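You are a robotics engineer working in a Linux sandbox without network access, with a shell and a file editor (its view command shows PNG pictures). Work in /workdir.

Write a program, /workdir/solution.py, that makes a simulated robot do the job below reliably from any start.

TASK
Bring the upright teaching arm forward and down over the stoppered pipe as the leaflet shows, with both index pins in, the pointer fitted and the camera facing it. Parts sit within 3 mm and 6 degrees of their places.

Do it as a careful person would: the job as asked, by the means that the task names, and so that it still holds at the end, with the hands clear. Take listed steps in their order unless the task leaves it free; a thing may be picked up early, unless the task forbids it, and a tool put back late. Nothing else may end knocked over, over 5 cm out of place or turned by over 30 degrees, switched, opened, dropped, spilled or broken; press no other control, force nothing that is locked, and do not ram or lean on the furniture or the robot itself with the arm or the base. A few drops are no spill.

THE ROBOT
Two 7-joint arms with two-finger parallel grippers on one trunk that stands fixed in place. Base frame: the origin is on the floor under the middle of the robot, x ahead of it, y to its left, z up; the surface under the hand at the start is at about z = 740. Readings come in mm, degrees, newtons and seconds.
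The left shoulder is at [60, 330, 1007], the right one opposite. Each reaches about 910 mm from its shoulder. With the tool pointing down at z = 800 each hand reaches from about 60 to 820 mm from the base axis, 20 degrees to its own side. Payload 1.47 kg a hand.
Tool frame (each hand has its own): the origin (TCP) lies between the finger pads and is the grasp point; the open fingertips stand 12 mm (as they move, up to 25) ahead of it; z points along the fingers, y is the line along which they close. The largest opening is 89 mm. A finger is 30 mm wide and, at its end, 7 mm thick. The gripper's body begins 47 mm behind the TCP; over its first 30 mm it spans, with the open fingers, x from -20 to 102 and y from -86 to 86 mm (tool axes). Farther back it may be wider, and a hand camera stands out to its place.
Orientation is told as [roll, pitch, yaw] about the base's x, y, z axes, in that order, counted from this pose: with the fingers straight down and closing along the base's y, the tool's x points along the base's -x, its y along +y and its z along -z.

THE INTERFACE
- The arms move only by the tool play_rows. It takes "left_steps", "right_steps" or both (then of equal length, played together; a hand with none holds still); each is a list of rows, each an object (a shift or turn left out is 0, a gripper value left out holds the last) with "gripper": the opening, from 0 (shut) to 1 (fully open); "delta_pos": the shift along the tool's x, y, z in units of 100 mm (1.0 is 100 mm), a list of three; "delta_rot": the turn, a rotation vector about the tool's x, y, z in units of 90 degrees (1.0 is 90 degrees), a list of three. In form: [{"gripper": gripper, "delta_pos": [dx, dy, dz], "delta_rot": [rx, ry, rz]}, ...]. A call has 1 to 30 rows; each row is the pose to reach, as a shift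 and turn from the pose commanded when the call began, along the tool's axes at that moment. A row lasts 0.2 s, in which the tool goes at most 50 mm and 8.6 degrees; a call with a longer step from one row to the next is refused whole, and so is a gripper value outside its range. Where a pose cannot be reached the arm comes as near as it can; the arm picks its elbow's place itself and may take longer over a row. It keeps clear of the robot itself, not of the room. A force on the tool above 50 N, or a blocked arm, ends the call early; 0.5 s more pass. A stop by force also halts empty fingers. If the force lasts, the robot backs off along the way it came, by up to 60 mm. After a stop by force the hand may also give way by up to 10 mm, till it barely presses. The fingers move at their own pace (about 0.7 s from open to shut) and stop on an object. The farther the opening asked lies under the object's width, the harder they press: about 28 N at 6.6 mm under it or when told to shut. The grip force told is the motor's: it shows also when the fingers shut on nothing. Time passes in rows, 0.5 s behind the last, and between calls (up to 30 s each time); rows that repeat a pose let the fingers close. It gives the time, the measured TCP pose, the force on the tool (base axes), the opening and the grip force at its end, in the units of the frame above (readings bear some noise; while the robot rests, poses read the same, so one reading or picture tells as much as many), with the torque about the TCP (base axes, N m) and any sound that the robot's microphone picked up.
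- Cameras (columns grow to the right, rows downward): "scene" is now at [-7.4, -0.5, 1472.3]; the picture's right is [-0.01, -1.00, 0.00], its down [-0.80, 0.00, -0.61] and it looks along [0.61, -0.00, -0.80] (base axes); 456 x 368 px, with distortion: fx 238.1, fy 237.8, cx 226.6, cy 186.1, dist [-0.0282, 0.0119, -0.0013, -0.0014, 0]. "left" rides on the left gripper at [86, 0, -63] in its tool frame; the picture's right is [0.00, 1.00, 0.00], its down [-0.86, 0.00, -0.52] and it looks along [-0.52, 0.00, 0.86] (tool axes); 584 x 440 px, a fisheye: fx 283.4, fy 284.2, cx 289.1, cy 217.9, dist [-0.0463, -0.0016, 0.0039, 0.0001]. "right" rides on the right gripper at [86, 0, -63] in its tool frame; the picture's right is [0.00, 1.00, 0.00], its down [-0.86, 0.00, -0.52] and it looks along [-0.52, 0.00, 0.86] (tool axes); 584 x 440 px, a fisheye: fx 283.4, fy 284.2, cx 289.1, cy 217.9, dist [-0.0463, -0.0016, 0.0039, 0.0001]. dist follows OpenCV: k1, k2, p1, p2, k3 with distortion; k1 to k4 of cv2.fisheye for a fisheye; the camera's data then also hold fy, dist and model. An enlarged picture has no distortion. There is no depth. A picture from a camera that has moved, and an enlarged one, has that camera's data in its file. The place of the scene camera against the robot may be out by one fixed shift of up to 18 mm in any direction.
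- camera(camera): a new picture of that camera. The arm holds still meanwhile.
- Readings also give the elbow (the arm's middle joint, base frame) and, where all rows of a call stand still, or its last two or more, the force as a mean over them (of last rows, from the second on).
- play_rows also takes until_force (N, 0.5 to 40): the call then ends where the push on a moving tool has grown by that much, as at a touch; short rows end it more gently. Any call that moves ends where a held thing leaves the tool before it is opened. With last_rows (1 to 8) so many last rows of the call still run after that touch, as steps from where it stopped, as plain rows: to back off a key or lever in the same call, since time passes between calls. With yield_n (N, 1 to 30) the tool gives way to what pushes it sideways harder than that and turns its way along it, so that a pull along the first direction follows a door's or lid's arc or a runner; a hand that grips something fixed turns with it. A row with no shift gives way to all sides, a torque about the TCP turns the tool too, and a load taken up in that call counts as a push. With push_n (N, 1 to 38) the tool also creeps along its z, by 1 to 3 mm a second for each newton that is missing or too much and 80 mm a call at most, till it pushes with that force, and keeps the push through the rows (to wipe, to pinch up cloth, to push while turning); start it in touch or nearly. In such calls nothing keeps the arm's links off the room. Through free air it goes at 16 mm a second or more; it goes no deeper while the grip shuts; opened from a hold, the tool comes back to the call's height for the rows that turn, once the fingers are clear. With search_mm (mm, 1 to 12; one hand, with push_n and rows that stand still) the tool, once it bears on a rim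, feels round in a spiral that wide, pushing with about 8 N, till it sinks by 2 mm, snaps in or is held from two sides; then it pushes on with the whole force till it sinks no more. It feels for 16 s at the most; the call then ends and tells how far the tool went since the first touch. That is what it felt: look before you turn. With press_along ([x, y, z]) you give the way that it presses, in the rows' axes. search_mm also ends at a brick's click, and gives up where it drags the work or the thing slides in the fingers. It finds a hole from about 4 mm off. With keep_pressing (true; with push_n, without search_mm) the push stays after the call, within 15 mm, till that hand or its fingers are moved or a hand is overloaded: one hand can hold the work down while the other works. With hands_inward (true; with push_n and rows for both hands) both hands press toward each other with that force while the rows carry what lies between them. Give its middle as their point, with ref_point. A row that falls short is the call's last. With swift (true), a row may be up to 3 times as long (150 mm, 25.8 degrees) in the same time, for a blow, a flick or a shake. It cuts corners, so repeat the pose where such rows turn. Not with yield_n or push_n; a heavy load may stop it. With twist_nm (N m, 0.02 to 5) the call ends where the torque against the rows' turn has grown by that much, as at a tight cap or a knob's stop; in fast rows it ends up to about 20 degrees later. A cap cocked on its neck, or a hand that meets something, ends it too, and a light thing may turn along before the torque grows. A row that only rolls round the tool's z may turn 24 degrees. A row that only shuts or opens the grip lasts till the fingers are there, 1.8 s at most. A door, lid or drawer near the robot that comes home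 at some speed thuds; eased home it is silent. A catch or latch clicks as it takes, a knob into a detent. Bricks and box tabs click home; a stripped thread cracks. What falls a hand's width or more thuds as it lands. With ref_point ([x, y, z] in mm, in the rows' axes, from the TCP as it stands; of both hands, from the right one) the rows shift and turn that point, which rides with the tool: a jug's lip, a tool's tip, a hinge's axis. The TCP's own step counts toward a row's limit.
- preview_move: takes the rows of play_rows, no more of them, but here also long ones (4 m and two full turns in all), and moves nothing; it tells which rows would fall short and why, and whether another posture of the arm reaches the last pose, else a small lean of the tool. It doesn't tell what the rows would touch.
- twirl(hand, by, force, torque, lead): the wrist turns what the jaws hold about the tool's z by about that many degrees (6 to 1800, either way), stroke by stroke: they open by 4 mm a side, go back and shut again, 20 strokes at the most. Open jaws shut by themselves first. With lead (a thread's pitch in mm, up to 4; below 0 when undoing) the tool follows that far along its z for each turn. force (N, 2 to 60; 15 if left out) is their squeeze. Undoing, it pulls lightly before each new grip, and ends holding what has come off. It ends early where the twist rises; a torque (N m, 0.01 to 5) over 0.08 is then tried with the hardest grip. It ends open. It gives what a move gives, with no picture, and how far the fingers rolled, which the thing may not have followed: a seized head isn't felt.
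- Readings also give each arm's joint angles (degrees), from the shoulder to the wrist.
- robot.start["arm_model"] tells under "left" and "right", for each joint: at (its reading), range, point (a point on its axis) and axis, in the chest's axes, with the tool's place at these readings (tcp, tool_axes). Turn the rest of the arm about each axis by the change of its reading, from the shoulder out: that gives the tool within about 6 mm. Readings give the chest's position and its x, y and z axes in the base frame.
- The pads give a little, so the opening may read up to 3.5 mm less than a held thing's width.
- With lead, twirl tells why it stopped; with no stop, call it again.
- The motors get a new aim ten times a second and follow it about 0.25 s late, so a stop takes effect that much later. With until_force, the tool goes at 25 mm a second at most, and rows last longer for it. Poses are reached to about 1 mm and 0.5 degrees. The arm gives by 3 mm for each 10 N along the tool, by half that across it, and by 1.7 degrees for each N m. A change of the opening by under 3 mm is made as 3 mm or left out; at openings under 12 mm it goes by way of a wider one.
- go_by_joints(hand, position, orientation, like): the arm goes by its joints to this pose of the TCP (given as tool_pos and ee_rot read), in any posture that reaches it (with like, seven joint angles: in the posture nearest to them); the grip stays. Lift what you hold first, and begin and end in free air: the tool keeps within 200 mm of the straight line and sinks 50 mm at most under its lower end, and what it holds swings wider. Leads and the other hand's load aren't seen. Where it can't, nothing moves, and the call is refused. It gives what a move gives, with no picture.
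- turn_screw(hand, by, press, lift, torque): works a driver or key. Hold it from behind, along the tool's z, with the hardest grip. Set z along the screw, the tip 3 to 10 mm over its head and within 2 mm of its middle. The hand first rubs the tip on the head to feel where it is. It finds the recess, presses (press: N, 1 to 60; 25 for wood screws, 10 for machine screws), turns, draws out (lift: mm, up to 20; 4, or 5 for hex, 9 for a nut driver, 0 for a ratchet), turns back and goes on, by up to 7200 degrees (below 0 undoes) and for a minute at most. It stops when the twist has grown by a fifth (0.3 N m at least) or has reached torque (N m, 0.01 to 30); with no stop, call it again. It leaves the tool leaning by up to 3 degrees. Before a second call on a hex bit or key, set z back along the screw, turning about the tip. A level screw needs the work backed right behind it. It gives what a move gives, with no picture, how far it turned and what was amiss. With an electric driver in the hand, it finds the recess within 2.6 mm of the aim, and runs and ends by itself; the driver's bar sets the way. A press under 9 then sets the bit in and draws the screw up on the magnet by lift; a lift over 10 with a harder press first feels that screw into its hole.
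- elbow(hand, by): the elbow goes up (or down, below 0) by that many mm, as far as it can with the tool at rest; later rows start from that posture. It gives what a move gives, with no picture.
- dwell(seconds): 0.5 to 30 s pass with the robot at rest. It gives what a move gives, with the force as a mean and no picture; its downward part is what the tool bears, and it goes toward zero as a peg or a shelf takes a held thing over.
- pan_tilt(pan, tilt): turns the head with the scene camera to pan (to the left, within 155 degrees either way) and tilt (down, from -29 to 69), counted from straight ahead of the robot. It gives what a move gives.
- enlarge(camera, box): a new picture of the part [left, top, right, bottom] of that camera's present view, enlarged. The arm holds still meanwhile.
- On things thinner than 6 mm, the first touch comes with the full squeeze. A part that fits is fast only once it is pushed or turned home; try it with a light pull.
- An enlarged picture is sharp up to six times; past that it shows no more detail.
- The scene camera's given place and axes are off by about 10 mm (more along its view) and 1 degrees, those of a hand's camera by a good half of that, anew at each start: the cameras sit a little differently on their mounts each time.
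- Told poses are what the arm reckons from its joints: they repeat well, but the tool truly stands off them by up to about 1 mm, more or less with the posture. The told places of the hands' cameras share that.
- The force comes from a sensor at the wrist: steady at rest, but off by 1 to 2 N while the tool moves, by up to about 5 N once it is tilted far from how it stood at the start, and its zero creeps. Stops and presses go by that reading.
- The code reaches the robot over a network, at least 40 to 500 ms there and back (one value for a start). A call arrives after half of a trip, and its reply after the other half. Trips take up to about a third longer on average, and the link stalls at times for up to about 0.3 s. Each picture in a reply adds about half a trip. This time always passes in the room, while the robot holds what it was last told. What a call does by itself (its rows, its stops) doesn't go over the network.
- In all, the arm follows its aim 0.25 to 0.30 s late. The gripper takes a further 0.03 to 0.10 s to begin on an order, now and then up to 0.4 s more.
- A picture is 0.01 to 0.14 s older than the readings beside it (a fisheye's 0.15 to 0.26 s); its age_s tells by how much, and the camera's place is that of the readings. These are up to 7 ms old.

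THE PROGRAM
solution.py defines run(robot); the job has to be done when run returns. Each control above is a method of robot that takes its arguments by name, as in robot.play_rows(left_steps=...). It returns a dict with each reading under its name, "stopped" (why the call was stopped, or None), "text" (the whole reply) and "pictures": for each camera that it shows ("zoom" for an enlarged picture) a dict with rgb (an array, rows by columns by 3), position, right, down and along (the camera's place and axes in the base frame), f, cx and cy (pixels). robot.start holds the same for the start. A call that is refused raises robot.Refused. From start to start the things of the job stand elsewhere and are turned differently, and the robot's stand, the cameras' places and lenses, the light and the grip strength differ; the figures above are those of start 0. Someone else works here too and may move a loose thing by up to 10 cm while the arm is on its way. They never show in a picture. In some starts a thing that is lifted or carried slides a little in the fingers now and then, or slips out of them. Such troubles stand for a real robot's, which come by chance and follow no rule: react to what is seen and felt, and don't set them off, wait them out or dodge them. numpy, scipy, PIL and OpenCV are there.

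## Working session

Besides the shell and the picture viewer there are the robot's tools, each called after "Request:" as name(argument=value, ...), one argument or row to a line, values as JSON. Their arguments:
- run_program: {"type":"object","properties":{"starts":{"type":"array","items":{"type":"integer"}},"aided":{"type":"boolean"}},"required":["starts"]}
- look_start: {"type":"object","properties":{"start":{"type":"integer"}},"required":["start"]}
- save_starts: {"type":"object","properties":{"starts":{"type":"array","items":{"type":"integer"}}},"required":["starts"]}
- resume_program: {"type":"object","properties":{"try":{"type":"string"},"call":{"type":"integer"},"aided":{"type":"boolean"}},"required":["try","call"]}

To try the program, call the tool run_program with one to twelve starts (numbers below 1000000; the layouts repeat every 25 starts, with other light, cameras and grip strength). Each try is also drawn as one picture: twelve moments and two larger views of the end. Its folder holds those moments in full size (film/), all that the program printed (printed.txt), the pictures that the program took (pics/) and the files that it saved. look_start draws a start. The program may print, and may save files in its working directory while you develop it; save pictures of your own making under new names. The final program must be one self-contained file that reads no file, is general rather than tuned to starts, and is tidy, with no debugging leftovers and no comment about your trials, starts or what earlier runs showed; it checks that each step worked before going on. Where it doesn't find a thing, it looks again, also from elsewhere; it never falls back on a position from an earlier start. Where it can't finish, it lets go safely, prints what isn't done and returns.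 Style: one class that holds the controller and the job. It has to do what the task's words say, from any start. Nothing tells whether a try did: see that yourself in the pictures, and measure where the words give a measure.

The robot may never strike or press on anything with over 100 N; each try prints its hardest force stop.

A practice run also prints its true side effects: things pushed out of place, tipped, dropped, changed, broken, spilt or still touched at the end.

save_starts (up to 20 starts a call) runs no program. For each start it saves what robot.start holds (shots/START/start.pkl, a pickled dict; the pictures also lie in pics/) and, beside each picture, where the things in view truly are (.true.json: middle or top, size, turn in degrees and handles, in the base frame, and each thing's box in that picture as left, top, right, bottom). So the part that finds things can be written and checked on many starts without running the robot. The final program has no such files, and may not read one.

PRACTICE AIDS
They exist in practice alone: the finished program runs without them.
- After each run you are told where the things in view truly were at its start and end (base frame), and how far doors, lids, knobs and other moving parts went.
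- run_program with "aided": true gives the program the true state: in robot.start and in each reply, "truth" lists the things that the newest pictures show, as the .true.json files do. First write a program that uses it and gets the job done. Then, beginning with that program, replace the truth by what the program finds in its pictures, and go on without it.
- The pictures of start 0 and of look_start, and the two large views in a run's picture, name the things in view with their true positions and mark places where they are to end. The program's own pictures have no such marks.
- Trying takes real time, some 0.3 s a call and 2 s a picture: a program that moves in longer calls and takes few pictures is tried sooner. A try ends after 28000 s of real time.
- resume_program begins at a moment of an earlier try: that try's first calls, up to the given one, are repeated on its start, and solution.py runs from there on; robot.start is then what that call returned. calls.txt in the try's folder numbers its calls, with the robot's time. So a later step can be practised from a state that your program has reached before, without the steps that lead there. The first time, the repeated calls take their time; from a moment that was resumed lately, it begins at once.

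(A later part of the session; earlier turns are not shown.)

```bash
cd /workdir; cat dev/base.py; cat dev/kin.py; cat dev/geo.py; cat tr.py; cat mont.py
```

```text
import numpy as np, cv2, pickle
from scipy.spatial.transform import Rotation as Rot
R0=np.diag([-1.,1.,-1.])
def rpy(r,p,y): return Rot.from_euler('xyz',[r,p,y],degrees=True).as_matrix()@R0
def to_rpy(R): return Rot.from_matrix(R@R0).as_euler('xyz',degrees=True)
def frame(z,y):
    z=np.array(z,float);z/=np.linalg.norm(z);y=np.array(y,float);y-=z*(y@z);y/=np.linalg.norm(y)
    return np.column_stack([np.cross(y,z),y,z])
CAMP=np.array([86.,0,-63]); CAMA=np.array([-0.5178,0,0.8555])
class B:
    def __init__(s,robot):
        s.r=robot; s.st=dict(robot.start); s.log=[]; s.n=0
    def up(s,r):
        s.st.update({k:v for k,v in r.items() if k!='pictures'}); return r
    def pose(s,h): return np.array(s.st[h+'_tool_pos'],float),rpy(*s.st[h+'_ee_rot'])
    def rows(s,h,p,R,g=None,v=45,w=8,hold=0):
        p0,Ra=s.pose(h)
        if p is None:p=p0
        if R is None:R=Ra
        d=Ra.T@(np.array(p)-p0); rv=Rot.from_matrix(Ra.T@R).as_rotvec(degrees=True)
        n=int(max(1,np.ceil(np.linalg.norm(d)/v),np.ceil(np.linalg.norm(rv)/w)))
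        rows=[dict(delta_pos=list(d*k/n/100),delta_rot=list(rv*k/n/90)) for k in range(1,n+1)]
        rows+=[dict(rows[-1]) for _ in range(hold)]
        if g is not None:
            for r in rows:r['gripper']=g
        return rows
    def move(s,h,p=None,R=None,g=None,v=45,w=8,hold=0,q=False,**kw):
        while True:
            rows=s.rows(h,p,R,g,v,w,hold)
            r=s.up(s.r.play_rows(**{h+'_steps':rows[:30]},**kw))
            if len(rows)<=30 or r['stopped']:break
        if not q: s.say(h,r,p,R)
        return r
    def say(s,h,r,p=None,R=None):
        pp,RR=s.pose(h)
        e='' if p is None else ' err %s'%np.round(pp-p,1)
        if R is not None: e+=' rerr %.1f'%np.degrees(Rot.from_matrix(RR.T@R).magnitude())
        extra=[l for l in r['text'].split('\n') if not l.startswith(("t:","left_","right_","chest","head")) and "joints allow" not in l]
        print('t%.0f'%s.st['t'],h,s.st[h+'_tool_pos'],s.st[h+'_ee_rot'],e,'F',s.st[h+'_force'],'T',s.st[h+'_ft_torque'],'op',s.st[h+'_opening'],s.st[h+'_grip_force'],'J',np.round(s.st[h+'_joint angles']).astype(int).tolist(),(r['stopped'] or '')[:75],' '.join(e for e in extra if not e.startswith('stop'))[:200])
    def grip(s,h,g):
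        r=s.up(s.r.play_rows(**{h+'_steps':[dict(gripper=g)]})); s.say(h,r); return r
    def goj(s,h,p,R,**kw):
        r=s.up(s.r.go_by_joints(hand=h,position=[float(x) for x in p],orientation=[float(x) for x in to_rpy(R)],**kw)); s.say(h,r,p,R); return r
    def snap(s,h,box=None,tag=''):
        r=s.r.camera(camera=h) if box is None else s.r.enlarge(camera=h,box=[int(x) for x in box])
        pic=list(r['pictures'].values())[0]
        if h!='scene':
            pic=dict(pic,tool=s.pose(h))
        s.log.append(dict(pic,hand=h,tag=tag,truth=r.get('truth')))
        return pic
    def save(s): pickle.dump(s.log,open('log.pkl','wb'))
    def truth(s,name):
        return [t for t in s.st['truth'] if t['name']==name]
def project(pic,P):
    P=np.atleast_2d(P)-np.array(pic['position'])
    x,y,z=P@np.array(pic['right']),P@np.array(pic['down']),P@np.array(pic['along'])
    f=pic['f'];fy=pic.get('fy',f)
    if pic.get('model')=='fisheye':
        r=np.hypot(x,y)+1e-9;t=np.arctan2(r,z);k=pic['dist']
        td=t*(1+k[0]*t**2+k[1]*t**4+k[2]*t**6+k[3]*t**8);u,v=x/r*td,y/r*td
    else:
        u,v=x/z,y/z
        if pic.get('model')=='radial':
            k1,k2,p1,p2,k3=pic['dist'];r2=u*u+v*v;d=1+k1*r2+k2*r2**2+k3*r2**3
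            u,v=u*d+2*p1*u*v+p2*(r2+2*u*u),v*d+p1*(r2+2*v*v)+2*p2*u*v
    return np.c_[f*u+pic['cx'],fy*v+pic['cy']]
def look_pose(T,yaw,pitch,dist,roll=0):
    R=rpy(0,0,yaw)@Rot.from_euler('yx',[pitch,roll],degrees=True).as_matrix()
    return np.array(T,float)-R@CAMA*dist-R@CAMP,R
def zoom_at(b,h,full,P,size):
    uv=project(full,P)[0];d=np.linalg.norm(np.array(P)-full['position']);r=max(size/2/d*full['f'],45)
    H,W=full['rgb'].shape[:2]
    box=[max(0,uv[0]-r),max(0,uv[1]-r),min(W,uv[0]+r),min(H,uv[1]+r)]
    if box[2]-box[0]<20 or box[3]-box[1]<20: return None
    return b.snap(h,box)
def Rx(a): return Rot.from_euler('x',a,degrees=True).as_matrix()
def angs(b):
    b.st['truth']=b.r.enlarge(camera='scene',box=[150,60,330,220]).get('truth')
    return {t['name'][9:]:t['now'] for t in b.st['truth'] if 'now' in t}
def arc(b,h,piv,deg,step=2.5,hold=0,**kw):
    p0,R=b.pose(h);n=int(np.ceil(abs(deg)/step));rows=[]
    for k in range(1,n+1):
        Q=Rx(deg*k/n);p=piv+Q@(p0-piv)
        rows.append(dict(delta_pos=list(R.T@(p-p0)/100),delta_rot=list(R.T@np.array([deg*k/n,0,0])/90)))
    r=b.up(b.r.play_rows(**{h+'_steps':rows+[rows[-1]]*hold},**kw));b.say(h,r);return r
def seen(b,name):
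    T=b.r.enlarge(camera='scene',box=[130,60,350,260]).get('truth')
    print([(t['centre'],t.get('yaw'),t.get('tilt'),t.get('foot_top_z')) for t in T if t['name']==name])
def fine(b,h,p,R,**kw):
    b.move(h,p,R,hold=2,q=True,**kw);return b.move(h,p,R,hold=2,**kw)
def push(b,h,n,rows=6,**kw):
    r=b.up(b.r.play_rows(**{h+'_steps':[dict(delta_pos=[0,0,0])]*rows},push_n=n,**kw));b.say(h,r);return r
exec(open('/workdir/dev/base.py').read())
import re
class Kin:
    def __init__(s,st,h):
        m=st['arm_model'][h];s.c=np.array(st['chest position']);s.at=np.array(m['at']);s.P=np.array(m['point'])+s.c;s.A=np.array(m['axis']);s.A/=np.linalg.norm(s.A,axis=1)[:,None]
        s.tcp=np.array(m['tcp'])+s.c;s.R=np.array(m['tool_axes']).T;s.rng=np.array(m['range'])
    def fk(s,q):
        R=np.eye(3);t=np.zeros(3);P=[];A=[]
        for i in range(7):
            P.append(R@s.P[i]+t);A.append(R@s.A[i])
            Q=Rot.from_rotvec(s.A[i]*np.radians(q[i]-s.at[i])).as_matrix();t=t+R@(s.P[i]-Q@s.P[i]);R=R@Q
        return R@s.tcp+t,R@s.R,np.array(P),np.array(A)
    def step(s,q,p,R,W=np.ones(7)):
        for _ in range(4):
            p0,R0_,P,A=s.fk(q);J=np.vstack([np.cross(A,p-P).T/300,A.T])*W
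            e=np.r_[(p-p0)/300,Rot.from_matrix(R@R0_.T).as_rotvec()]
            q=q+W*np.degrees(J.T@np.linalg.solve(J@J.T+1e-4*np.eye(6),e))
        return q
def parse(f,h):
    out=[]
    for l in open(f):
        m=re.match(r't\d+ '+h+r' (\[.*?\]) (\[.*?\]).* J (\[.*?\])',l)
        if m:out.append([np.array(eval(x),float) for x in m.groups()])
    return out
if __name__=='__main__':
    st=pickle.load(open('shots/0/start.pkl','rb'))
    for h,f in(('left','runs/007_start0/printed.txt'),('right','runs/007_start0/printed.txt')):
        k=Kin(st,h);S=parse(f,h)
        for a,b in zip(S,S[1:]):
            if np.abs(a[2]-b[2]).max()<8:continue
            q=a[2];Ra=rpy(*a[1]);rv=Rot.from_matrix(Ra.T@rpy(*b[1])).as_rotvec()
            for t in np.linspace(0,1,30):q=k.step(q,a[0]+t*(b[0]-a[0]),Ra@Rot.from_rotvec(rv*t).as_matrix())
            print(b[0].round(),b[2],(q-b[2]).round(),k.fk(b[2])[2][3].round())
exec(open('/workdir/dev/base.py').read())
from scipy.optimize import least_squares
def rays(pic,uv):
    uv=np.atleast_2d(uv).astype(float)
    u=(uv[:,0]-pic['cx'])/pic['f'];v=(uv[:,1]-pic['cy'])/pic.get('fy',pic['f'])
    if pic.get('model')=='fisheye':
        td=np.hypot(u,v)+1e-9;t=td.copy();k=pic['dist']
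        for _ in range(10): t=td/(1+k[0]*t**2+k[1]*t**4+k[2]*t**6+k[3]*t**8)
        d=np.c_[u/td*np.sin(t),v/td*np.sin(t),np.cos(t)]
    else:
        d=np.c_[u,v,np.ones_like(u)];d/=np.linalg.norm(d,axis=1)[:,None]
    return d@np.array([pic['right'],pic['down'],pic['along']])
def corr(pic,c):
    R=pic['tool'][1];dR=R@Rot.from_rotvec(np.radians(c[3:])).as_matrix()@R.T
    q=dict(pic);q['position']=np.array(pic['position'])+R@c[:3]
    for k in('right','down','along'):q[k]=dR@np.array(pic[k])
    return q
def ortho(pic,o,u,v,w,h,s):
    # o = top-left corner; u right, v down; s px/mm
    X,Y=np.meshgrid(np.arange(int(w*s))/s,np.arange(int(h*s))/s)
    P=np.array(o,float)+X.reshape(-1,1)*np.array(u,float)+Y.reshape(-1,1)*np.array(v,float)
    uv=project(pic,P).astype(np.float32).reshape(X.shape+(2,))
    return cv2.remap(pic['rgb'],uv[...,0],uv[...,1],cv2.INTER_CUBIC)
def tri(pics,uvs):
    A=np.zeros((3,3));b=np.zeros(3)
    for p,uv in zip(pics,uvs):
        d=rays(p,uv)[0];M=np.eye(3)-np.outer(d,d);A+=M;b+=M@np.array(p['position'])
    return np.linalg.solve(A,b)
def sv(f,im): cv2.imwrite(f,np.ascontiguousarray(im[...,::-1]))
def grid(im,o2,sg,s,step=10):
    im=np.ascontiguousarray(im).copy();H,W=im.shape[:2];ov=im.copy()
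    for ax,N in((0,W),(1,H)):
        a=o2[ax];b=a+sg[ax]*N/s
        for t in np.arange(np.ceil(min(a,b)/step)*step,max(a,b),step):
            q=int(round((t-a)*sg[ax]*s))
            if ax==0:cv2.line(ov,(q,0),(q,H),(0,255,255),1);cv2.putText(im,'%d'%t,(q+2,10),0,.35,(255,255,0));cv2.putText(ov,'%d'%t,(q+2,10),0,.35,(255,255,0))
            else:cv2.line(ov,(0,q),(W,q),(0,255,255),1);cv2.putText(im,'%d'%t,(0,q-2),0,.35,(255,255,0));cv2.putText(ov,'%d'%t,(0,q-2),0,.35,(255,255,0))
    return cv2.addWeighted(im,.7,ov,.3,0)
import json,sys,pickle
def truth(s):
    T={}
    for c in('scene','left','right'):
        for t in json.load(open(f'shots/{s}/pics/000_{c}.true.json'))['things']:
            T[(t['name'],tuple(t['centre']))]=t
    return [T[k] for k in sorted(T)]
if __name__=='__main__':
  for s in sys.argv[1:]:
    st=pickle.load(open(f'shots/{s}/start.pkl','rb'))
    print('---',s,st['left_tool_pos'],st['right_tool_pos'],st['chest position'],st['head pan, tilt'])
    for t in truth(s):
        if 'pivot' in t: print('  ',t['name'],t['centre'],t['pivot'],t['axis'],t['now'],t['shut_open'])
        else: print('  ',t['name'],t['centre'],t['size'],t['yaw'],t['tilt'],t['foot_top_z'])
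import sys,cv2,numpy as np
def mont(out,files,cols=2,scale=1,rot=False):
    ims=[cv2.imread(f) for f in files]
    if rot: ims=[i[::-1,::-1] for i in ims]
    ims=[cv2.resize(i,None,fx=scale,fy=scale,interpolation=cv2.INTER_CUBIC if scale>=1 else cv2.INTER_AREA) for i in ims]
    h=max(i.shape[0] for i in ims);w=max(i.shape[1] for i in ims)
    rows=(len(ims)+cols-1)//cols
    M=np.zeros((rows*h,cols*w,3),np.uint8)
    for k,i in enumerate(ims):
        i=np.ascontiguousarray(i)
        cv2.putText(i,'/'.join(files[k].split('/')[1:]).replace('/pics','')[-30:],(3,12),0,0.4,(0,255,255),1)
        M[k//cols*h:k//cols*h+i.shape[0],k%cols*w:k%cols*w+i.shape[1]]=i
    cv2.imwrite(out,M)
if __name__=='__main__':
    mont(sys.argv[1],sys.argv[5:],int(sys.argv[2]),float(sys.argv[3]),sys.argv[4]=='1')
```

```bash
cd /workdir; python3 tr.py 0 1 2 3 4 5 6 7 8 9 10 11 | grep -v -e "leaflet" -e "air" | cut -c1-150; python3 mont.py m.png 4 1 0 shots/{0,1,2,3,4,5,6,7,8,9,10,11}/pics/000_scene.png
```

```text
--- 0 [347.5, 180.2, 1119.6] [368.9, -131.8, 1133.5] [-0.1, 0.0, 1007.1] [-0.3, 52.7]
   index pin [465.0, 4.0, 748.0] [19.0, 16.0, 56.0] -79.0 90 [740.0, 756.0]
   index pin [504.0, -114.0, 748.0] [19.0, 16.0, 56.0] -91.0 90 [740.0, 756.0]
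   mast camera [401.0, -145.0, 752.0] [24.0, 48.0, 70.0] -157.0 90 [740.0, 764.0]
   pipe stopper [761.0, 150.0, 748.0] [32.0, 32.0, 17.0] -145.0 0 [740.0, 757.0]
   practice pipe [535.0, 235.0, 758.0] [32.0, 30.0, 36.0] 150.0 0 [740.0, 776.0]
   teach pointer [659.0, -262.0, 797.0] [18.0, 18.0, 105.0] -83.0 1 [744.0, 849.0]
   teaching forearm [657.0, 110.0, 973.0] [623.0, 110.0, 932.0] [1.0, 0.0, 0.0] -0.0 [-10.0, 95.0]
   teaching upper arm [628.0, 110.0, 896.0] [623.0, 110.0, 822.0] [1.0, 0.0, 0.0] -0.0 [-10.0, 55.0]
   teaching wrist [627.0, 110.0, 1039.0] [623.0, 110.0, 1032.0] [1.0, 0.0, 0.0] -0.0 [-10.0, 95.0]
--- 1 [388.2, 252.7, 1084.7] [447.9, -116.2, 1036.6] [0.0, -0.3, 1007.1] [7.6, 48.8]
   index pin [462.0, -7.0, 748.0] [19.0, 16.0, 56.0] -89.0 90 [740.0, 756.0]
   index pin [474.0, 78.0, 748.0] [19.0, 16.0, 56.0] -52.0 90 [740.0, 756.0]
   mast camera [605.0, -164.0, 752.0] [24.0, 48.0, 70.0] 142.0 90 [740.0, 764.0]
   pipe stopper [663.0, 287.0, 748.0] [32.0, 32.0, 17.0] 131.0 0 [740.0, 757.0]
   practice pipe [462.0, 191.0, 758.0] [32.0, 30.0, 36.0] 160.0 0 [740.0, 776.0]
   teach pointer [439.0, -132.0, 797.0] [18.0, 18.0, 105.0] -125.0 1 [744.0, 849.0]
   teaching forearm [657.0, 160.0, 973.0] [623.0, 160.0, 932.0] [1.0, 0.0, 0.0] -0.0 [-10.0, 95.0]
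   teaching upper arm [628.0, 160.0, 896.0] [623.0, 160.0, 822.0] [1.0, 0.0, 0.0] -0.0 [-10.0, 55.0]
   teaching wrist [627.0, 160.0, 1039.0] [623.0, 160.0, 1032.0] [1.0, 0.0, 0.0] -0.0 [-10.0, 95.0]
   tool holder [466.0, -151.0, 754.0] [44.0, 110.0, 28.0] -125.0 0 [740.0, 768.0]
--- 2 [415.8, 202.3, 1045.3] [367.3, -137.0, 1136.1] [0.0, 0.0, 1006.7] [-5.4, 50.6]
   index pin [469.0, -14.0, 748.0] [19.0, 16.0, 56.0] -63.0 90 [740.0, 756.0]
   index pin [485.0, -78.0, 748.0] [19.0, 16.0, 56.0] -65.0 90 [740.0, 756.0]
   mast camera [466.0, -147.0, 752.0] [24.0, 48.0, 70.0] -15.0 90 [740.0, 764.0]
   pipe stopper [619.0, 191.0, 748.0] [32.0, 32.0, 17.0] -141.0 0 [740.0, 757.0]
   practice pipe [654.0, 252.0, 758.0] [32.0, 30.0, 36.0] -10.0 0 [740.0, 776.0]
   teach pointer [607.0, -318.0, 797.0] [18.0, 18.0, 105.0] -70.0 1 [744.0, 849.0]
   teaching forearm [657.0, 60.0, 973.0] [623.0, 60.0, 932.0] [1.0, 0.0, 0.0] -0.0 [-10.0, 95.0]
   teaching upper arm [628.0, 60.0, 896.0] [623.0, 60.0, 822.0] [1.0, 0.0, 0.0] -0.0 [-10.0, 55.0]
   teaching wrist [627.0, 60.0, 1039.0] [623.0, 60.0, 1032.0] [1.0, 0.0, 0.0] -0.0 [-10.0, 95.0]
--- 3 [434.4, 158.9, 1065.8] [355.1, -165.2, 1119.1] [0.1, 0.0, 1007.0] [-3.7, 53.5]
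   index pin [459.0, 42.0, 748.0] [19.0, 16.0, 56.0] -119.0 90 [740.0, 756.0]
   index pin [475.0, -83.0, 748.0] [19.0, 16.0, 56.0] -70.0 90 [740.0, 756.0]
   mast camera [409.0, -150.0, 775.0] [24.0, 48.0, 70.0] -79.0 0 [740.0, 810.0]
   pipe stopper [594.0, 295.0, 748.0] [32.0, 32.0, 17.0] 26.0 0 [740.0, 757.0]
   practice pipe [370.0, 104.0, 758.0] [32.0, 30.0, 36.0] 161.0 0 [740.0, 776.0]
   teach pointer [514.0, -317.0, 797.0] [18.0, 18.0, 105.0] -65.0 1 [744.0, 849.0]
   teaching forearm [657.0, 60.0, 973.0] [623.0, 60.0, 932.0] [1.0, 0.0, 0.0] -0.0 [-10.0, 95.0]
   teaching upper arm [628.0, 60.0, 896.0] [623.0, 60.0, 822.0] [1.0, 0.0, 0.0] -0.0 [-10.0, 55.0]
   teaching wrist [627.0, 60.0, 1039.0] [623.0, 60.0, 1032.0] [1.0, 0.0, 0.0] -0.0 [-10.0, 95.0]
   tool holder [545.0, -303.0, 754.0] [44.0, 110.0, 28.0] -65.0 0 [740.0, 768.0]
--- 4 [401.6, 229.6, 1070.2] [380.7, -92.7, 1095.5] [0.0, -0.1, 1007.1] [0.7, 49.4]
   index pin [470.0, 94.0, 748.0] [19.0, 16.0, 56.0] -104.0 90 [740.0, 756.0]
   index pin [498.0, 149.0, 748.0] [19.0, 16.0, 56.0] -75.0 90 [740.0, 756.0]
   mast camera [678.0, -209.0, 752.0] [24.0, 48.0, 70.0] -3.0 90 [740.0, 764.0]
   pipe stopper [521.0, 260.0, 748.0] [32.0, 32.0, 17.0] -2.0 0 [740.0, 757.0]
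   practice pipe [743.0, 240.0, 758.0] [32.0, 30.0, 36.0] 9.0 0 [740.0, 776.0]
   teach pointer [530.0, -140.0, 797.0] [18.0, 18.0, 105.0] -115.0 1 [744.0, 849.0]
   teaching forearm [657.0, 160.0, 973.0] [623.0, 160.0, 932.0] [1.0, 0.0, 0.0] -0.0 [-10.0, 95.0]
   teaching upper arm [628.0, 160.0, 896.0] [623.0, 160.0, 822.0] [1.0, 0.0, 0.0] -0.0 [-10.0, 55.0]
   teaching wrist [627.0, 160.0, 1039.0] [623.0, 160.0, 1032.0] [1.0, 0.0, 0.0] -0.0 [-10.0, 95.0]
   tool holder [560.0, -154.0, 754.0] [44.0, 110.0, 28.0] -115.0 0 [740.0, 768.0]
--- 5 [421.4, 191.1, 1038.1] [410.4, -215.3, 1060.6] [-0.1, 0.1, 1007.0] [-3.6, 47.0]
   index pin [445.0, 13.0, 748.0] [19.0, 16.0, 56.0] -92.0 90 [740.0, 756.0]
   index pin [455.0, -54.0, 748.0] [19.0, 16.0, 56.0] -91.0 90 [740.0, 756.0]
   mast camera [485.0, -162.0, 775.0] [24.0, 48.0, 70.0] -76.0 0 [740.0, 810.0]
   pipe stopper [508.0, 74.0, 748.0] [32.0, 32.0, 17.0] 24.0 0 [740.0, 757.0]
   practice pipe [535.0, 158.0, 758.0] [32.0, 30.0, 36.0] 53.0 0 [740.0, 776.0]
   teach pointer [663.0, -220.0, 797.0] [18.0, 18.0, 105.0] -83.0 1 [744.0, 849.0]
   teaching forearm [657.0, 60.0, 973.0] [623.0, 60.0, 932.0] [1.0, 0.0, 0.0] -0.0 [-10.0, 95.0]
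   teaching upper arm [628.0, 60.0, 896.0] [623.0, 60.0, 822.0] [1.0, 0.0, 0.0] -0.0 [-10.0, 55.0]
   teaching wrist [627.0, 60.0, 1039.0] [623.0, 60.0, 1032.0] [1.0, 0.0, 0.0] -0.0 [-10.0, 95.0]
   tool holder [697.0, -217.0, 754.0] [44.0, 110.0, 28.0] -83.0 0 [740.0, 768.0]
--- 6 [363.4, 145.3, 1124.4] [381.6, -86.6, 1106.4] [0.0, -0.1, 1006.9] [0.4, 52.9]
   index pin [476.0, 112.0, 748.0] [19.0, 16.0, 56.0] -110.0 90 [740.0, 756.0]
   index pin [493.0, 2.0, 748.0] [19.0, 16.0, 56.0] -92.0 90 [740.0, 756.0]
   mast camera [466.0, -83.0, 752.0] [24.0, 48.0, 70.0] 21.0 90 [740.0, 764.0]
   pipe stopper [589.0, 367.0, 748.0] [32.0, 32.0, 17.0] 177.0 0 [740.0, 757.0]
   practice pipe [403.0, 47.0, 758.0] [32.0, 30.0, 36.0] 17.0 0 [740.0, 776.0]
   teach pointer [498.0, -205.0, 797.0] [18.0, 18.0, 105.0] -67.0 1 [744.0, 849.0]
   teaching forearm [657.0, 160.0, 973.0] [623.0, 160.0, 932.0] [1.0, 0.0, 0.0] -0.0 [-10.0, 95.0]
   teaching upper arm [628.0, 160.0, 896.0] [623.0, 160.0, 822.0] [1.0, 0.0, 0.0] -0.0 [-10.0, 55.0]
   teaching wrist [627.0, 160.0, 1039.0] [623.0, 160.0, 1032.0] [1.0, 0.0, 0.0] -0.0 [-10.0, 95.0]
   tool holder [530.0, -192.0, 754.0] [44.0, 110.0, 28.0] -67.0 0 [740.0, 768.0]
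--- 7 [373.1, 119.2, 1123.6] [409.5, -215.1, 1079.2] [0.1, -0.1, 1007.0] [-3.4, 51.0]
   index pin [483.0, -80.0, 748.0] [19.0, 16.0, 56.0] -83.0 90 [740.0, 756.0]
   index pin [528.0, 136.0, 748.0] [19.0, 16.0, 56.0] -59.0 90 [740.0, 756.0]
   mast camera [465.0, -205.0, 752.0] [24.0, 48.0, 70.0] -68.0 90 [740.0, 764.0]
   pipe stopper [475.0, -27.0, 748.0] [32.0, 32.0, 17.0] 42.0 0 [740.0, 757.0]
   practice pipe [440.0, 121.0, 758.0] [32.0, 30.0, 36.0] 102.0 0 [740.0, 776.0]
   teach pointer [543.0, -249.0, 797.0] [18.0, 18.0, 105.0] -94.0 1 [744.0, 849.0]
   teaching forearm [657.0, 60.0, 973.0] [623.0, 60.0, 932.0] [1.0, 0.0, 0.0] -0.0 [-10.0, 95.0]
   teaching upper arm [628.0, 60.0, 896.0] [623.0, 60.0, 822.0] [1.0, 0.0, 0.0] -0.0 [-10.0, 55.0]
   teaching wrist [627.0, 60.0, 1039.0] [623.0, 60.0, 1032.0] [1.0, 0.0, 0.0] -0.0 [-10.0, 95.0]
   tool holder [576.0, -252.0, 754.0] [44.0, 110.0, 28.0] -94.0 0 [740.0, 768.0]
--- 8 [401.0, 231.1, 1090.3] [382.4, -88.0, 1112.7] [0.0, -0.1, 1007.1] [6.4, 51.0]
   index pin [501.0, -4.0, 748.0] [19.0, 16.0, 56.0] -86.0 90 [740.0, 756.0]
   index pin [502.0, 132.0, 748.0] [19.0, 16.0, 56.0] -73.0 90 [740.0, 756.0]
   mast camera [508.0, -184.0, 752.0] [24.0, 48.0, 70.0] -98.0 90 [740.0, 764.0]
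   pipe stopper [544.0, 260.0, 748.0] [32.0, 32.0, 17.0] -153.0 0 [740.0, 757.0]
   practice pipe [433.0, 217.0, 758.0] [32.0, 30.0, 36.0] -171.0 0 [740.0, 776.0]
   teach pointer [605.0, -119.0, 797.0] [18.0, 18.0, 105.0] -90.0 1 [744.0, 849.0]
   teaching forearm [657.0, 160.0, 973.0] [623.0, 160.0, 932.0] [1.0, 0.0, 0.0] -0.0 [-10.0, 95.0]
   teaching upper arm [628.0, 160.0, 896.0] [623.0, 160.0, 822.0] [1.0, 0.0, 0.0] -0.0 [-10.0, 55.0]
   teaching wrist [627.0, 160.0, 1039.0] [623.0, 160.0, 1032.0] [1.0, 0.0, 0.0] -0.0 [-10.0, 95.0]
   tool holder [639.0, -119.0, 754.0] [44.0, 110.0, 28.0] -90.0 0 [740.0, 768.0]
--- 9 [366.4, 141.0, 1106.8] [341.2, -615.2, 1110.9] [0.0, -0.0, 1007.1] [-13.9, 54.2]
   blue hose plug [552.0, -609.0, 747.0] [15.0, 17.0, 39.0] 90.0 90 [740.0, 755.0]
   green hose plug [510.0, -585.0, 747.0] [15.0, 17.0, 39.0] 90.0 90 [740.0, 755.0]
   index pin [443.0, -35.0, 748.0] [19.0, 16.0, 56.0] -111.0 90 [740.0, 756.0]
   index pin [460.0, 37.0, 748.0] [19.0, 16.0, 56.0] -62.0 90 [740.0, 756.0]
   mast camera [678.0, -274.0, 752.0] [24.0, 48.0, 70.0] 43.0 90 [740.0, 764.0]
   pipe stopper [674.0, 174.0, 748.0] [32.0, 32.0, 17.0] 9.0 0 [740.0, 757.0]
   practice pipe [617.0, 221.0, 758.0] [32.0, 30.0, 36.0] -75.0 0 [740.0, 776.0]
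   red hose plug [594.0, -585.0, 747.0] [15.0, 17.0, 39.0] 90.0 90 [740.0, 755.0]
   teach pointer [524.0, -294.0, 797.0] [18.0, 18.0, 105.0] -68.0 1 [744.0, 849.0]
   teaching forearm [657.0, 60.0, 973.0] [623.0, 60.0, 932.0] [1.0, 0.0, 0.0] -0.0 [-10.0, 95.0]
   teaching upper arm [628.0, 60.0, 896.0] [623.0, 60.0, 822.0] [1.0, 0.0, 0.0] -0.0 [-10.0, 55.0]
   teaching wrist [627.0, 60.0, 1039.0] [623.0, 60.0, 1032.0] [1.0, 0.0, 0.0] -0.0 [-10.0, 95.0]
   yellow hose plug [468.0, -609.0, 747.0] [15.0, 17.0, 39.0] 90.0 90 [740.0, 755.0]
--- 10 [425.9, 180.3, 1068.7] [365.8, -140.3, 1120.4] [-0.0, -0.1, 1007.0] [0.9, 51.5]
   index pin [460.0, 67.0, 748.0] [19.0, 16.0, 56.0] -73.0 90 [740.0, 756.0]
   index pin [489.0, -104.0, 748.0] [19.0, 16.0, 56.0] -93.0 90 [740.0, 756.0]
   mast camera [504.0, -195.0, 752.0] [24.0, 48.0, 70.0] 145.0 90 [740.0, 764.0]
   pipe stopper [541.0, 358.0, 748.0] [32.0, 32.0, 17.0] 65.0 0 [740.0, 757.0]
   practice pipe [426.0, -6.0, 758.0] [32.0, 30.0, 36.0] 68.0 0 [740.0, 776.0]
   teach pointer [541.0, -238.0, 797.0] [18.0, 18.0, 105.0] -64.0 1 [744.0, 849.0]
   teaching forearm [657.0, 110.0, 973.0] [623.0, 110.0, 932.0] [1.0, 0.0, 0.0] -0.0 [-10.0, 95.0]
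   teaching upper arm [628.0, 110.0, 896.0] [623.0, 110.0, 822.0] [1.0, 0.0, 0.0] -0.0 [-10.0, 55.0]
   teaching wrist [627.0, 110.0, 1039.0] [623.0, 110.0, 1032.0] [1.0, 0.0, 0.0] -0.0 [-10.0, 95.0]
   tool holder [572.0, -224.0, 754.0] [44.0, 110.0, 28.0] -64.0 0 [740.0, 768.0]
--- 11 [396.1, 239.3, 1086.2] [386.6, -59.5, 1098.1] [0.1, 0.1, 1007.1] [0.7, 50.8]
   index pin [475.0, 96.0, 748.0] [19.0, 16.0, 56.0] -97.0 90 [740.0, 756.0]
   index pin [565.0, 244.0, 748.0] [19.0, 16.0, 56.0] -76.0 90 [740.0, 756.0]
   mast camera [403.0, -139.0, 775.0] [24.0, 48.0, 70.0] -131.0 0 [740.0, 810.0]
   pipe stopper [687.0, 410.0, 748.0] [32.0, 32.0, 17.0] 34.0 0 [740.0, 757.0]
   practice pipe [425.0, 275.0, 758.0] [32.0, 30.0, 36.0] -34.0 0 [740.0, 776.0]
   teach pointer [561.0, -174.0, 797.0] [18.0, 18.0, 105.0] -128.0 1 [744.0, 849.0]
   teaching forearm [657.0, 160.0, 973.0] [623.0, 160.0, 932.0] [1.0, 0.0, 0.0] -0.0 [-10.0, 95.0]
   teaching upper arm [628.0, 160.0, 896.0] [623.0, 160.0, 822.0] [1.0, 0.0, 0.0] -0.0 [-10.0, 55.0]
   teaching wrist [627.0, 160.0, 1039.0] [623.0, 160.0, 1032.0] [1.0, 0.0, 0.0] -0.0 [-10.0, 95.0]
   tool holder [587.0, -195.0, 754.0] [44.0, 110.0, 28.0] -128.0 0 [740.0, 768.0]
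```

View /workdir/m.png

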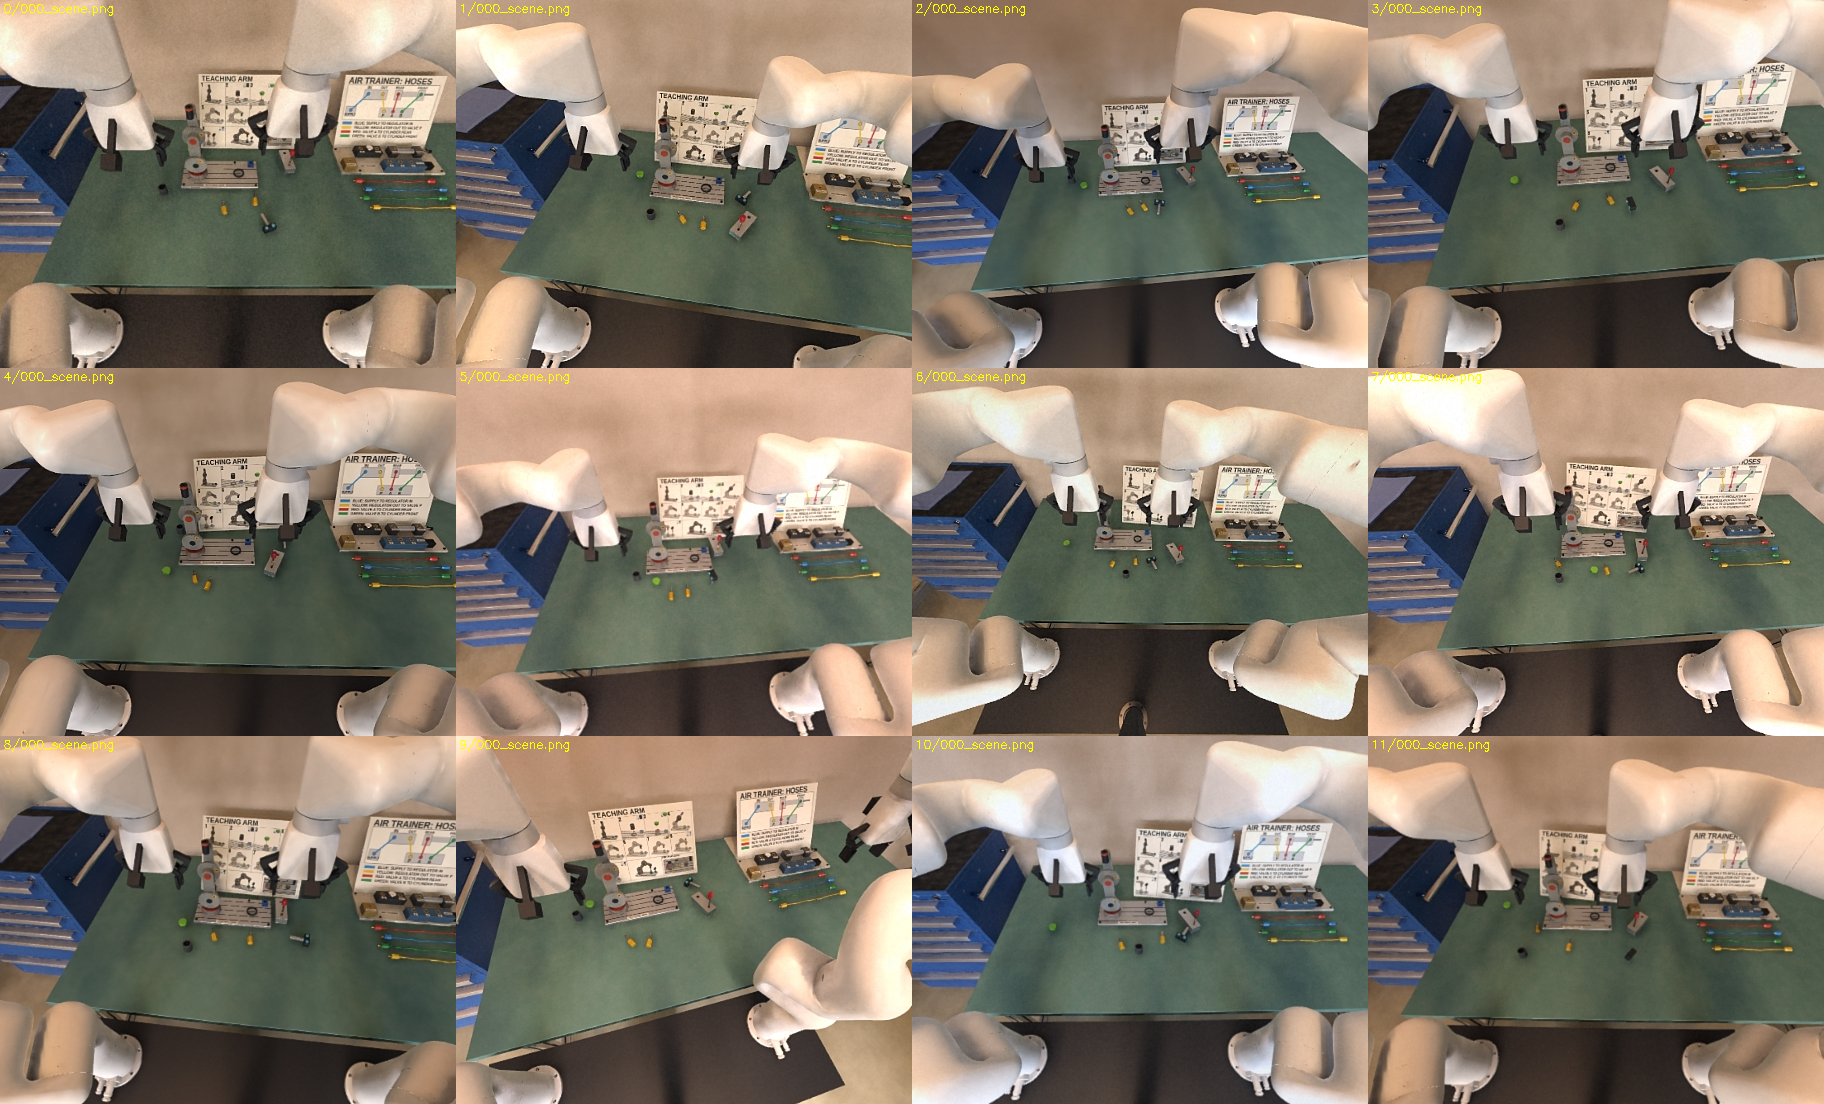

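```bash
cd /workdir; for i in 4 5 6 7 8; do echo "#### e$i"; cat dev/e$i.py; done
```

```text
#### e4
def run(robot):
    b=B(robot)
    h='right';Y=110
    b.move('left',[330,400,1050],rpy(0,0,0))
    b.move(h,[420,-150,1000],rpy(0,0,-90))
    b.move(h,[420,-100,980],rpy(0,0,-180))
    H=rpy(0,90,180)
    b.move(h,[530,Y,877],H,hold=2)
    b.move(h,[606,Y,879],H,v=20,hold=2,g=.75)
    b.snap(h)
    b.grip(h,0)
    piv=np.array([623,Y,822.])
    for d in(2,3,15,15,5):
        arc(b,h,piv,d,hold=2);print(angs(b))
    b.grip(h,.75);print(angs(b))
    p,R=b.pose(h);b.move(h,p-[70,0,0]);b.snap(h)
    el=piv+Rx(40)@[0,0,110]
    g=el+Rx(40)@[0,0,64];g[0]=636
    b.move(h,g-[100,0,0],Rx(40)@H,g=.65,hold=2)
    b.move(h,g,Rx(40)@H,v=20,hold=2);b.snap(h)
    b.grip(h,0)
    for d in(2,3,30,30,5):
        arc(b,h,el,d,hold=2);print(angs(b))
    b.grip(h,.65);print(angs(b))
    p,R=b.pose(h);b.move(h,p-[100,0,0]);b.snap(h)
    wr=el+Rx(110)@[0,0,100]
    g=wr+Rx(110)@[0,0,20];g[0]=607
    b.move(h,g-[70,0,0],Rx(20)@H,g=.55,hold=2)
    b.move(h,g-[70,0,0],Rx(-70)@H,g=.55,hold=2)
    b.move(h,g,Rx(-70)@H,v=20,hold=2);b.snap(h)
    b.grip(h,0)
    for d in(2,3,30,30,5):
        arc(b,h,wr,d,hold=2);print(angs(b))
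    b.grip(h,.55);print(angs(b))
    p,R=b.pose(h);b.move(h,p-[100,0,0]);b.snap(h)
    b.save()
#### e5
def run(robot):
    b=B(robot);Y=110;A=np.array
    b.move('right',[330,-400,1050],rpy(0,0,-40))
    h='left';R=rpy(0,0,30)
    ring=A([623,Y-164.7,752])
    b.move(h,[535,235,860],R,g=.6);fine(b,h,[535,235,779],R);b.grip(h,0)
    b.move(h,[535,235,820],R);b.snap(h,[200,250,380,430])
    b.move(h,[480,100,820],R);b.move(h,[500,-55,820],R);fine(b,h,ring+[0,0,39+12],R);b.snap(h,[200,250,380,430])
    b.move(h,ring+[0,0,39-4],R,v=1.5,until_force=4);b.grip(h,.55);b.move(h,ring+[0,0,110],R);seen(b,'practice pipe')
    b.move(h,[480,-55,860],R);b.move(h,[480,280,860],R);R=rpy(0,0,-60)
    b.move(h,[600,280,860],rpy(0,0,120));R=rpy(0,0,270);b.move(h,[740,280,860],R)
    b.move(h,[761,150,830],R);fine(b,h,[761,150,774],R);b.snap(h);b.grip(h,0)
    b.move(h,[761,150,830],R);b.snap(h,[200,250,380,430]);b.move(h,[740,280,860],R);R=rpy(0,0,30);b.move(h,[600,280,860],rpy(0,0,120));b.move(h,[480,280,860],R);b.move(h,[480,-55,860],R)
    fine(b,h,ring+[0,0,36+26+14],R);b.snap(h,[200,250,380,430])
    b.move(h,ring+[0,0,36+26-4],R,v=1.5,until_force=4);push(b,h,10);b.grip(h,.55);b.move(h,ring+[0,0,130],R);seen(b,'pipe stopper');b.snap(h,[200,200,380,380])
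    b.move(h,[480,-55,900],R)
    b.move('left',[330,400,1050],rpy(0,0,0))
    h='right'
    H=rpy(0,-90,0)
    b.move(h,[450,0,1000],rpy(0,-20,-20))
    b.move(h,[530,Y,897],H,hold=2)
    b.move(h,[606,Y,897],H,v=20,hold=2,g=.7)
    b.grip(h,0)
    piv=np.array([623,Y,822.])
    arc(b,h,piv,40,hold=2)
    b.grip(h,.7);print(angs(b))
    p,R=b.pose(h);b.move(h,p-[70,0,0]);b.snap(h)
    el=piv+Rx(40)@[0,0,110]
    g=el+Rx(40)@[0,0,64];g[0]=636
    b.move(h,g-[100,0,0],Rx(40)@H,g=.6,hold=2)
    b.move(h,g,Rx(40)@H,v=20,hold=2)
    b.grip(h,0)
    arc(b,h,el,70,hold=2)
    b.grip(h,.6);print(angs(b))
    p,R=b.pose(h);b.move(h,p-[100,0,0]);b.snap(h)
    wr=el+Rx(110)@[0,0,100]
    Ht=rpy(0,-120,0)
    g=wr+Rx(110)@[0,0,16]-Rx(110)@Ht[:,2]*16
    b.move(h,g-Rx(110)@Ht[:,2]*70,Rx(110)@Ht,g=.5,hold=2)
    b.move(h,g,Rx(110)@Ht,v=20,hold=2);b.snap(h)
    b.grip(h,0)
    arc(b,h,wr,70,hold=2)
    b.grip(h,.5);print(angs(b))
    p,R=b.pose(h);b.move(h,p-R[:,2]*100);b.snap(h)
    b.move(h,[450,-150,1000],rpy(0,0,-180))
    b.move(h,[400,-350,1000],rpy(0,0,-180))
    b.save()
#### e6
def run(robot):
    b=B(robot);Y=110;A=np.array
    h='left'
    r=b.up(robot.go_by_joints(hand=h,position=[400,200,950],orientation=[0,0,0],like=[60,-20,-30,130,-10,70,-140]));b.say(h,r)
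    piv=np.array([623,Y,822.]);el=piv+Rx(39.7)@[0,0,110]
    for c,a,hole,fx in(((465,4),11,piv+Rx(40)@[0,0,32],600),((504,-114),-1,el+Rx(109.7)@[0,0,32],635)):
        R=rpy(0,0,a);d=-R[:,0];p=A([*c,767])-27*d
        b.move(h,p+[0,0,60],R,g=.45);fine(b,h,p,R);b.grip(h,.25);b.grip(h,0)
        b.move(h,p+[0,0,60],R);b.snap(h,[220,220,360,400]);seen(b,'index pin')
        R=rpy(0,0,0);hole[0]=fx;t=hole+[-55,0,19]
        b.move(h,t+[-40,0,0],R);fine(b,h,t+[-5,0,0],R);b.snap(h,[220,260,360,420]);seen(b,'index pin')
        b.move(h,t+[15 if fx>620 else 32,0,0],R,v=1.5,until_force=6);seen(b,'index pin');print(angs(b))
        b.grip(h,.35);seen(b,'index pin');b.move(h,t+[-20,0,0],R);b.snap(h,[220,260,360,420]);b.grip(h,0)
        b.move(h,t+[30,0,0],R,v=1.5,until_force=12);seen(b,'index pin');b.move(h,t+[-40,0,0],R);seen(b,'index pin');print(angs(b));b.snap(h)
    b.move(h,[400,200,950],rpy(0,0,0))
    h='right';R=rpy(0,0,-180)
    b.move(h,[600,-262,960],R,g=.45);fine(b,h,[659,-262,855],R);b.grip(h,.27);b.grip(h,0)
    b.move(h,[659,-262,900],R,v=10);b.snap(h);seen(b,'teach pointer')
    R=rpy(0,0,-90);b.move(h,[623,-200,1010],R);fine(b,h,[623,Y-164.5,884+111+5],R);b.snap(h);b.snap(h,[250,160,330,360]);seen(b,'teach pointer')
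    b.move(h,[623,Y-164.5,905],R,v=3,until_force=4);seen(b,'teach pointer');b.grip(h,.4);b.move(h,[623,Y-164.5,1000],R);seen(b,'teach pointer');print(angs(b));b.snap(h)
    b.save()
#### e7
def run(robot):
    b=B(robot);Y=110;A=np.array
    h='left';rng=np.random.default_rng(0)
    print(angs(b))
    r=b.up(robot.go_by_joints(hand=h,position=[480,100,900],orientation=[0,0,0],like=[60,-20,-30,130,-10,70,-140]));b.say(h,r)
    C=[A([480,100,900.]),rpy(0,0,0)]
    def err():
        p,R=b.pose(h);return '%s %s'%(np.round(p-C[0],1),np.round(Rot.from_matrix(R@C[1].T).as_rotvec(degrees=True),1))
    def mv(p,n,hold=0,g=None):
        d=C[1].T@(p-C[0]);rows=[dict(delta_pos=list(d*k/n/100)) for k in list(range(1,n+1))+[n]*hold]
        if g is not None:
            for r in rows:r['gripper']=g
        b.up(robot.play_rows(left_steps=rows));C[0]=p
    for i in range(12):
        d=rng.normal(size=3)*[30,50,20];p=A([480,100,900])+d
        n=int(np.linalg.norm(p-C[0])/(40 if i<6 else 8))+1
        mv(p,n);s=err()
        b.up(robot.dwell(seconds=1));s+=' | '+err()
        b.up(robot.dwell(seconds=2));s+=' | '+err()
        mv(p,1,g=.3*(i%2));s+=' | g '+err()
        print(s)
    for i in range(14):
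        mv(C[0]+[0,.3 if i<7 else -.3,0],1);print(err())
    for i in range(3):
        b.up(robot.dwell(seconds=30));print(angs(b),err())
    b.save()
#### e8
def run(robot):
    b=B(robot);Y=110;A=np.array
    h='right'
    b.move(h,[480,-200,950],rpy(0,0,-60))
    a=23;m=A([np.cos(np.radians(a)),np.sin(np.radians(a)),0]);head=A([401,-145,751])-25*m
    R=rpy(0,-20,a)
    off=A([3,0,17.])
    p=head-R@off
    b.move(h,[400,-150,860],rpy(0,0,0),g=.8)
    b.move(h,p-R[:,2]*60,R);fine(b,h,p,R);b.grip(h,.6);b.grip(h,0);seen(b,'mast camera')
    b.move(h,p+[0,0,100],R);b.snap(h);seen(b,'mast camera')
    b.move(h,[430,-80,920],rpy(0,-20,-90));b.move(h,[430,-80,920],rpy(0,0,-200));b.move(h,[430,-80,920],rpy(0,10,-120))
    for hd in(-110,):
        R=rpy(0,70,hd);spot=A([430,-40,800])
        b.move(h,spot-R@off+[0,0,60],R);fine(b,h,spot-R@off+[0,0,6],R);seen(b,'mast camera');b.snap(h)
        b.move(h,spot-R@off+[0,0,-4],R,v=1,until_force=2.5);seen(b,'mast camera')
        b.grip(h,.6);seen(b,'mast camera');b.grip(h,.85)
        p,_=b.pose(h);b.move(h,p-R[:,2]*70,R,v=20);seen(b,'mast camera');b.snap(h)
    R=rpy(0,0,-110);b.move(h,spot+[0,0,100],R);b.snap(h)
    fine(b,h,spot+[0,0,16],R);b.grip(h,.6);b.grip(h,0);seen(b,'mast camera')
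    b.move(h,spot+[0,0,100],R);b.snap(h)
    b.move(h,[480,-200,920],rpy(0,0,-190));R=rpy(0,0,-270);b.move(h,[668,-200,880],R)
    t=A([668,Y-216,752+60+16.])
    b.move(h,t+[0,0,30],R);fine(b,h,t+[0,0,25],R);b.snap(h);b.snap(h,[240,190,340,370]);seen(b,'mast camera')
    b.move(h,t+[0,0,-4],R,v=1.5,until_force=4);seen(b,'mast camera');b.grip(h,.7);b.move(h,t+[0,-10,70],R);seen(b,'mast camera');b.snap(h)
    b.save()
```

```bash
cd /workdir; ls runs/005_start0/pics | grep png | tr '\n' ' '; echo; ls runs/007_start0/pics runs/008_start0/pics runs/010_start0/pics | grep png | tr '\n' ' '; python3 mont.py m.png 6 .5 1 $(ls runs/005_start0/pics/*.png | grep -v 000_ | head -24)
```

```text
000_left.png 000_right.png 000_scene.png 003_right.png 004_zoom.png 007_right.png 008_zoom.png 010_right.png 011_zoom.png 014_right.png 015_zoom.png 017_right.png 018_zoom.png 021_right.png 022_zoom.png 024_right.png 025_zoom.png 031_left.png 032_zoom.png 034_left.png 035_zoom.png 067_right.png 068_zoom.png 070_right.png 071_zoom.png 073_right.png 074_zoom.png 078_right.png 079_zoom.png 081_right.png 082_zoom.png 084_right.png 085_zoom.png 
000_left.png 000_right.png 000_scene.png 008_zoom.png 014_zoom.png 019_zoom.png 029_left.png 033_zoom.png 042_zoom.png 048_zoom.png 049_zoom.png 062_zoom.png 064_right.png 072_zoom.png 074_right.png 078_right.png 083_zoom.png 085_right.png 098_zoom.png 099_zoom.png 104_zoom.png 105_zoom.png 107_zoom.png 108_zoom.png 111_zoom.png 113_zoom.png 117_zoom.png 119_zoom.png 120_zoom.png 121_left.png 129_zoom.png 130_zoom.png 134_zoom.png 135_zoom.png 137_zoom.png 138_zoom.png 141_zoom.png 143_zoom.png 146_zoom.png 149_zoom.png 150_zoom.png 151_left.png 160_right.png 161_zoom.png 165_right.png 166_zoom.png 167_zoom.png 171_zoom.png 174_zoom.png 175_zoom.png 176_right.png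 177_right.png 186_zoom.png 188_right.png 189_zoom.png 197_zoom.png 198_right.png 200_zoom.png 202_zoom.png 206_zoom.png 207_right.png 209_right.png 214_zoom.png 216_right.png 223_right.png 224_zoom.png 225_zoom.png 227_zoom.png 230_zoom.png 231_right.png 
```

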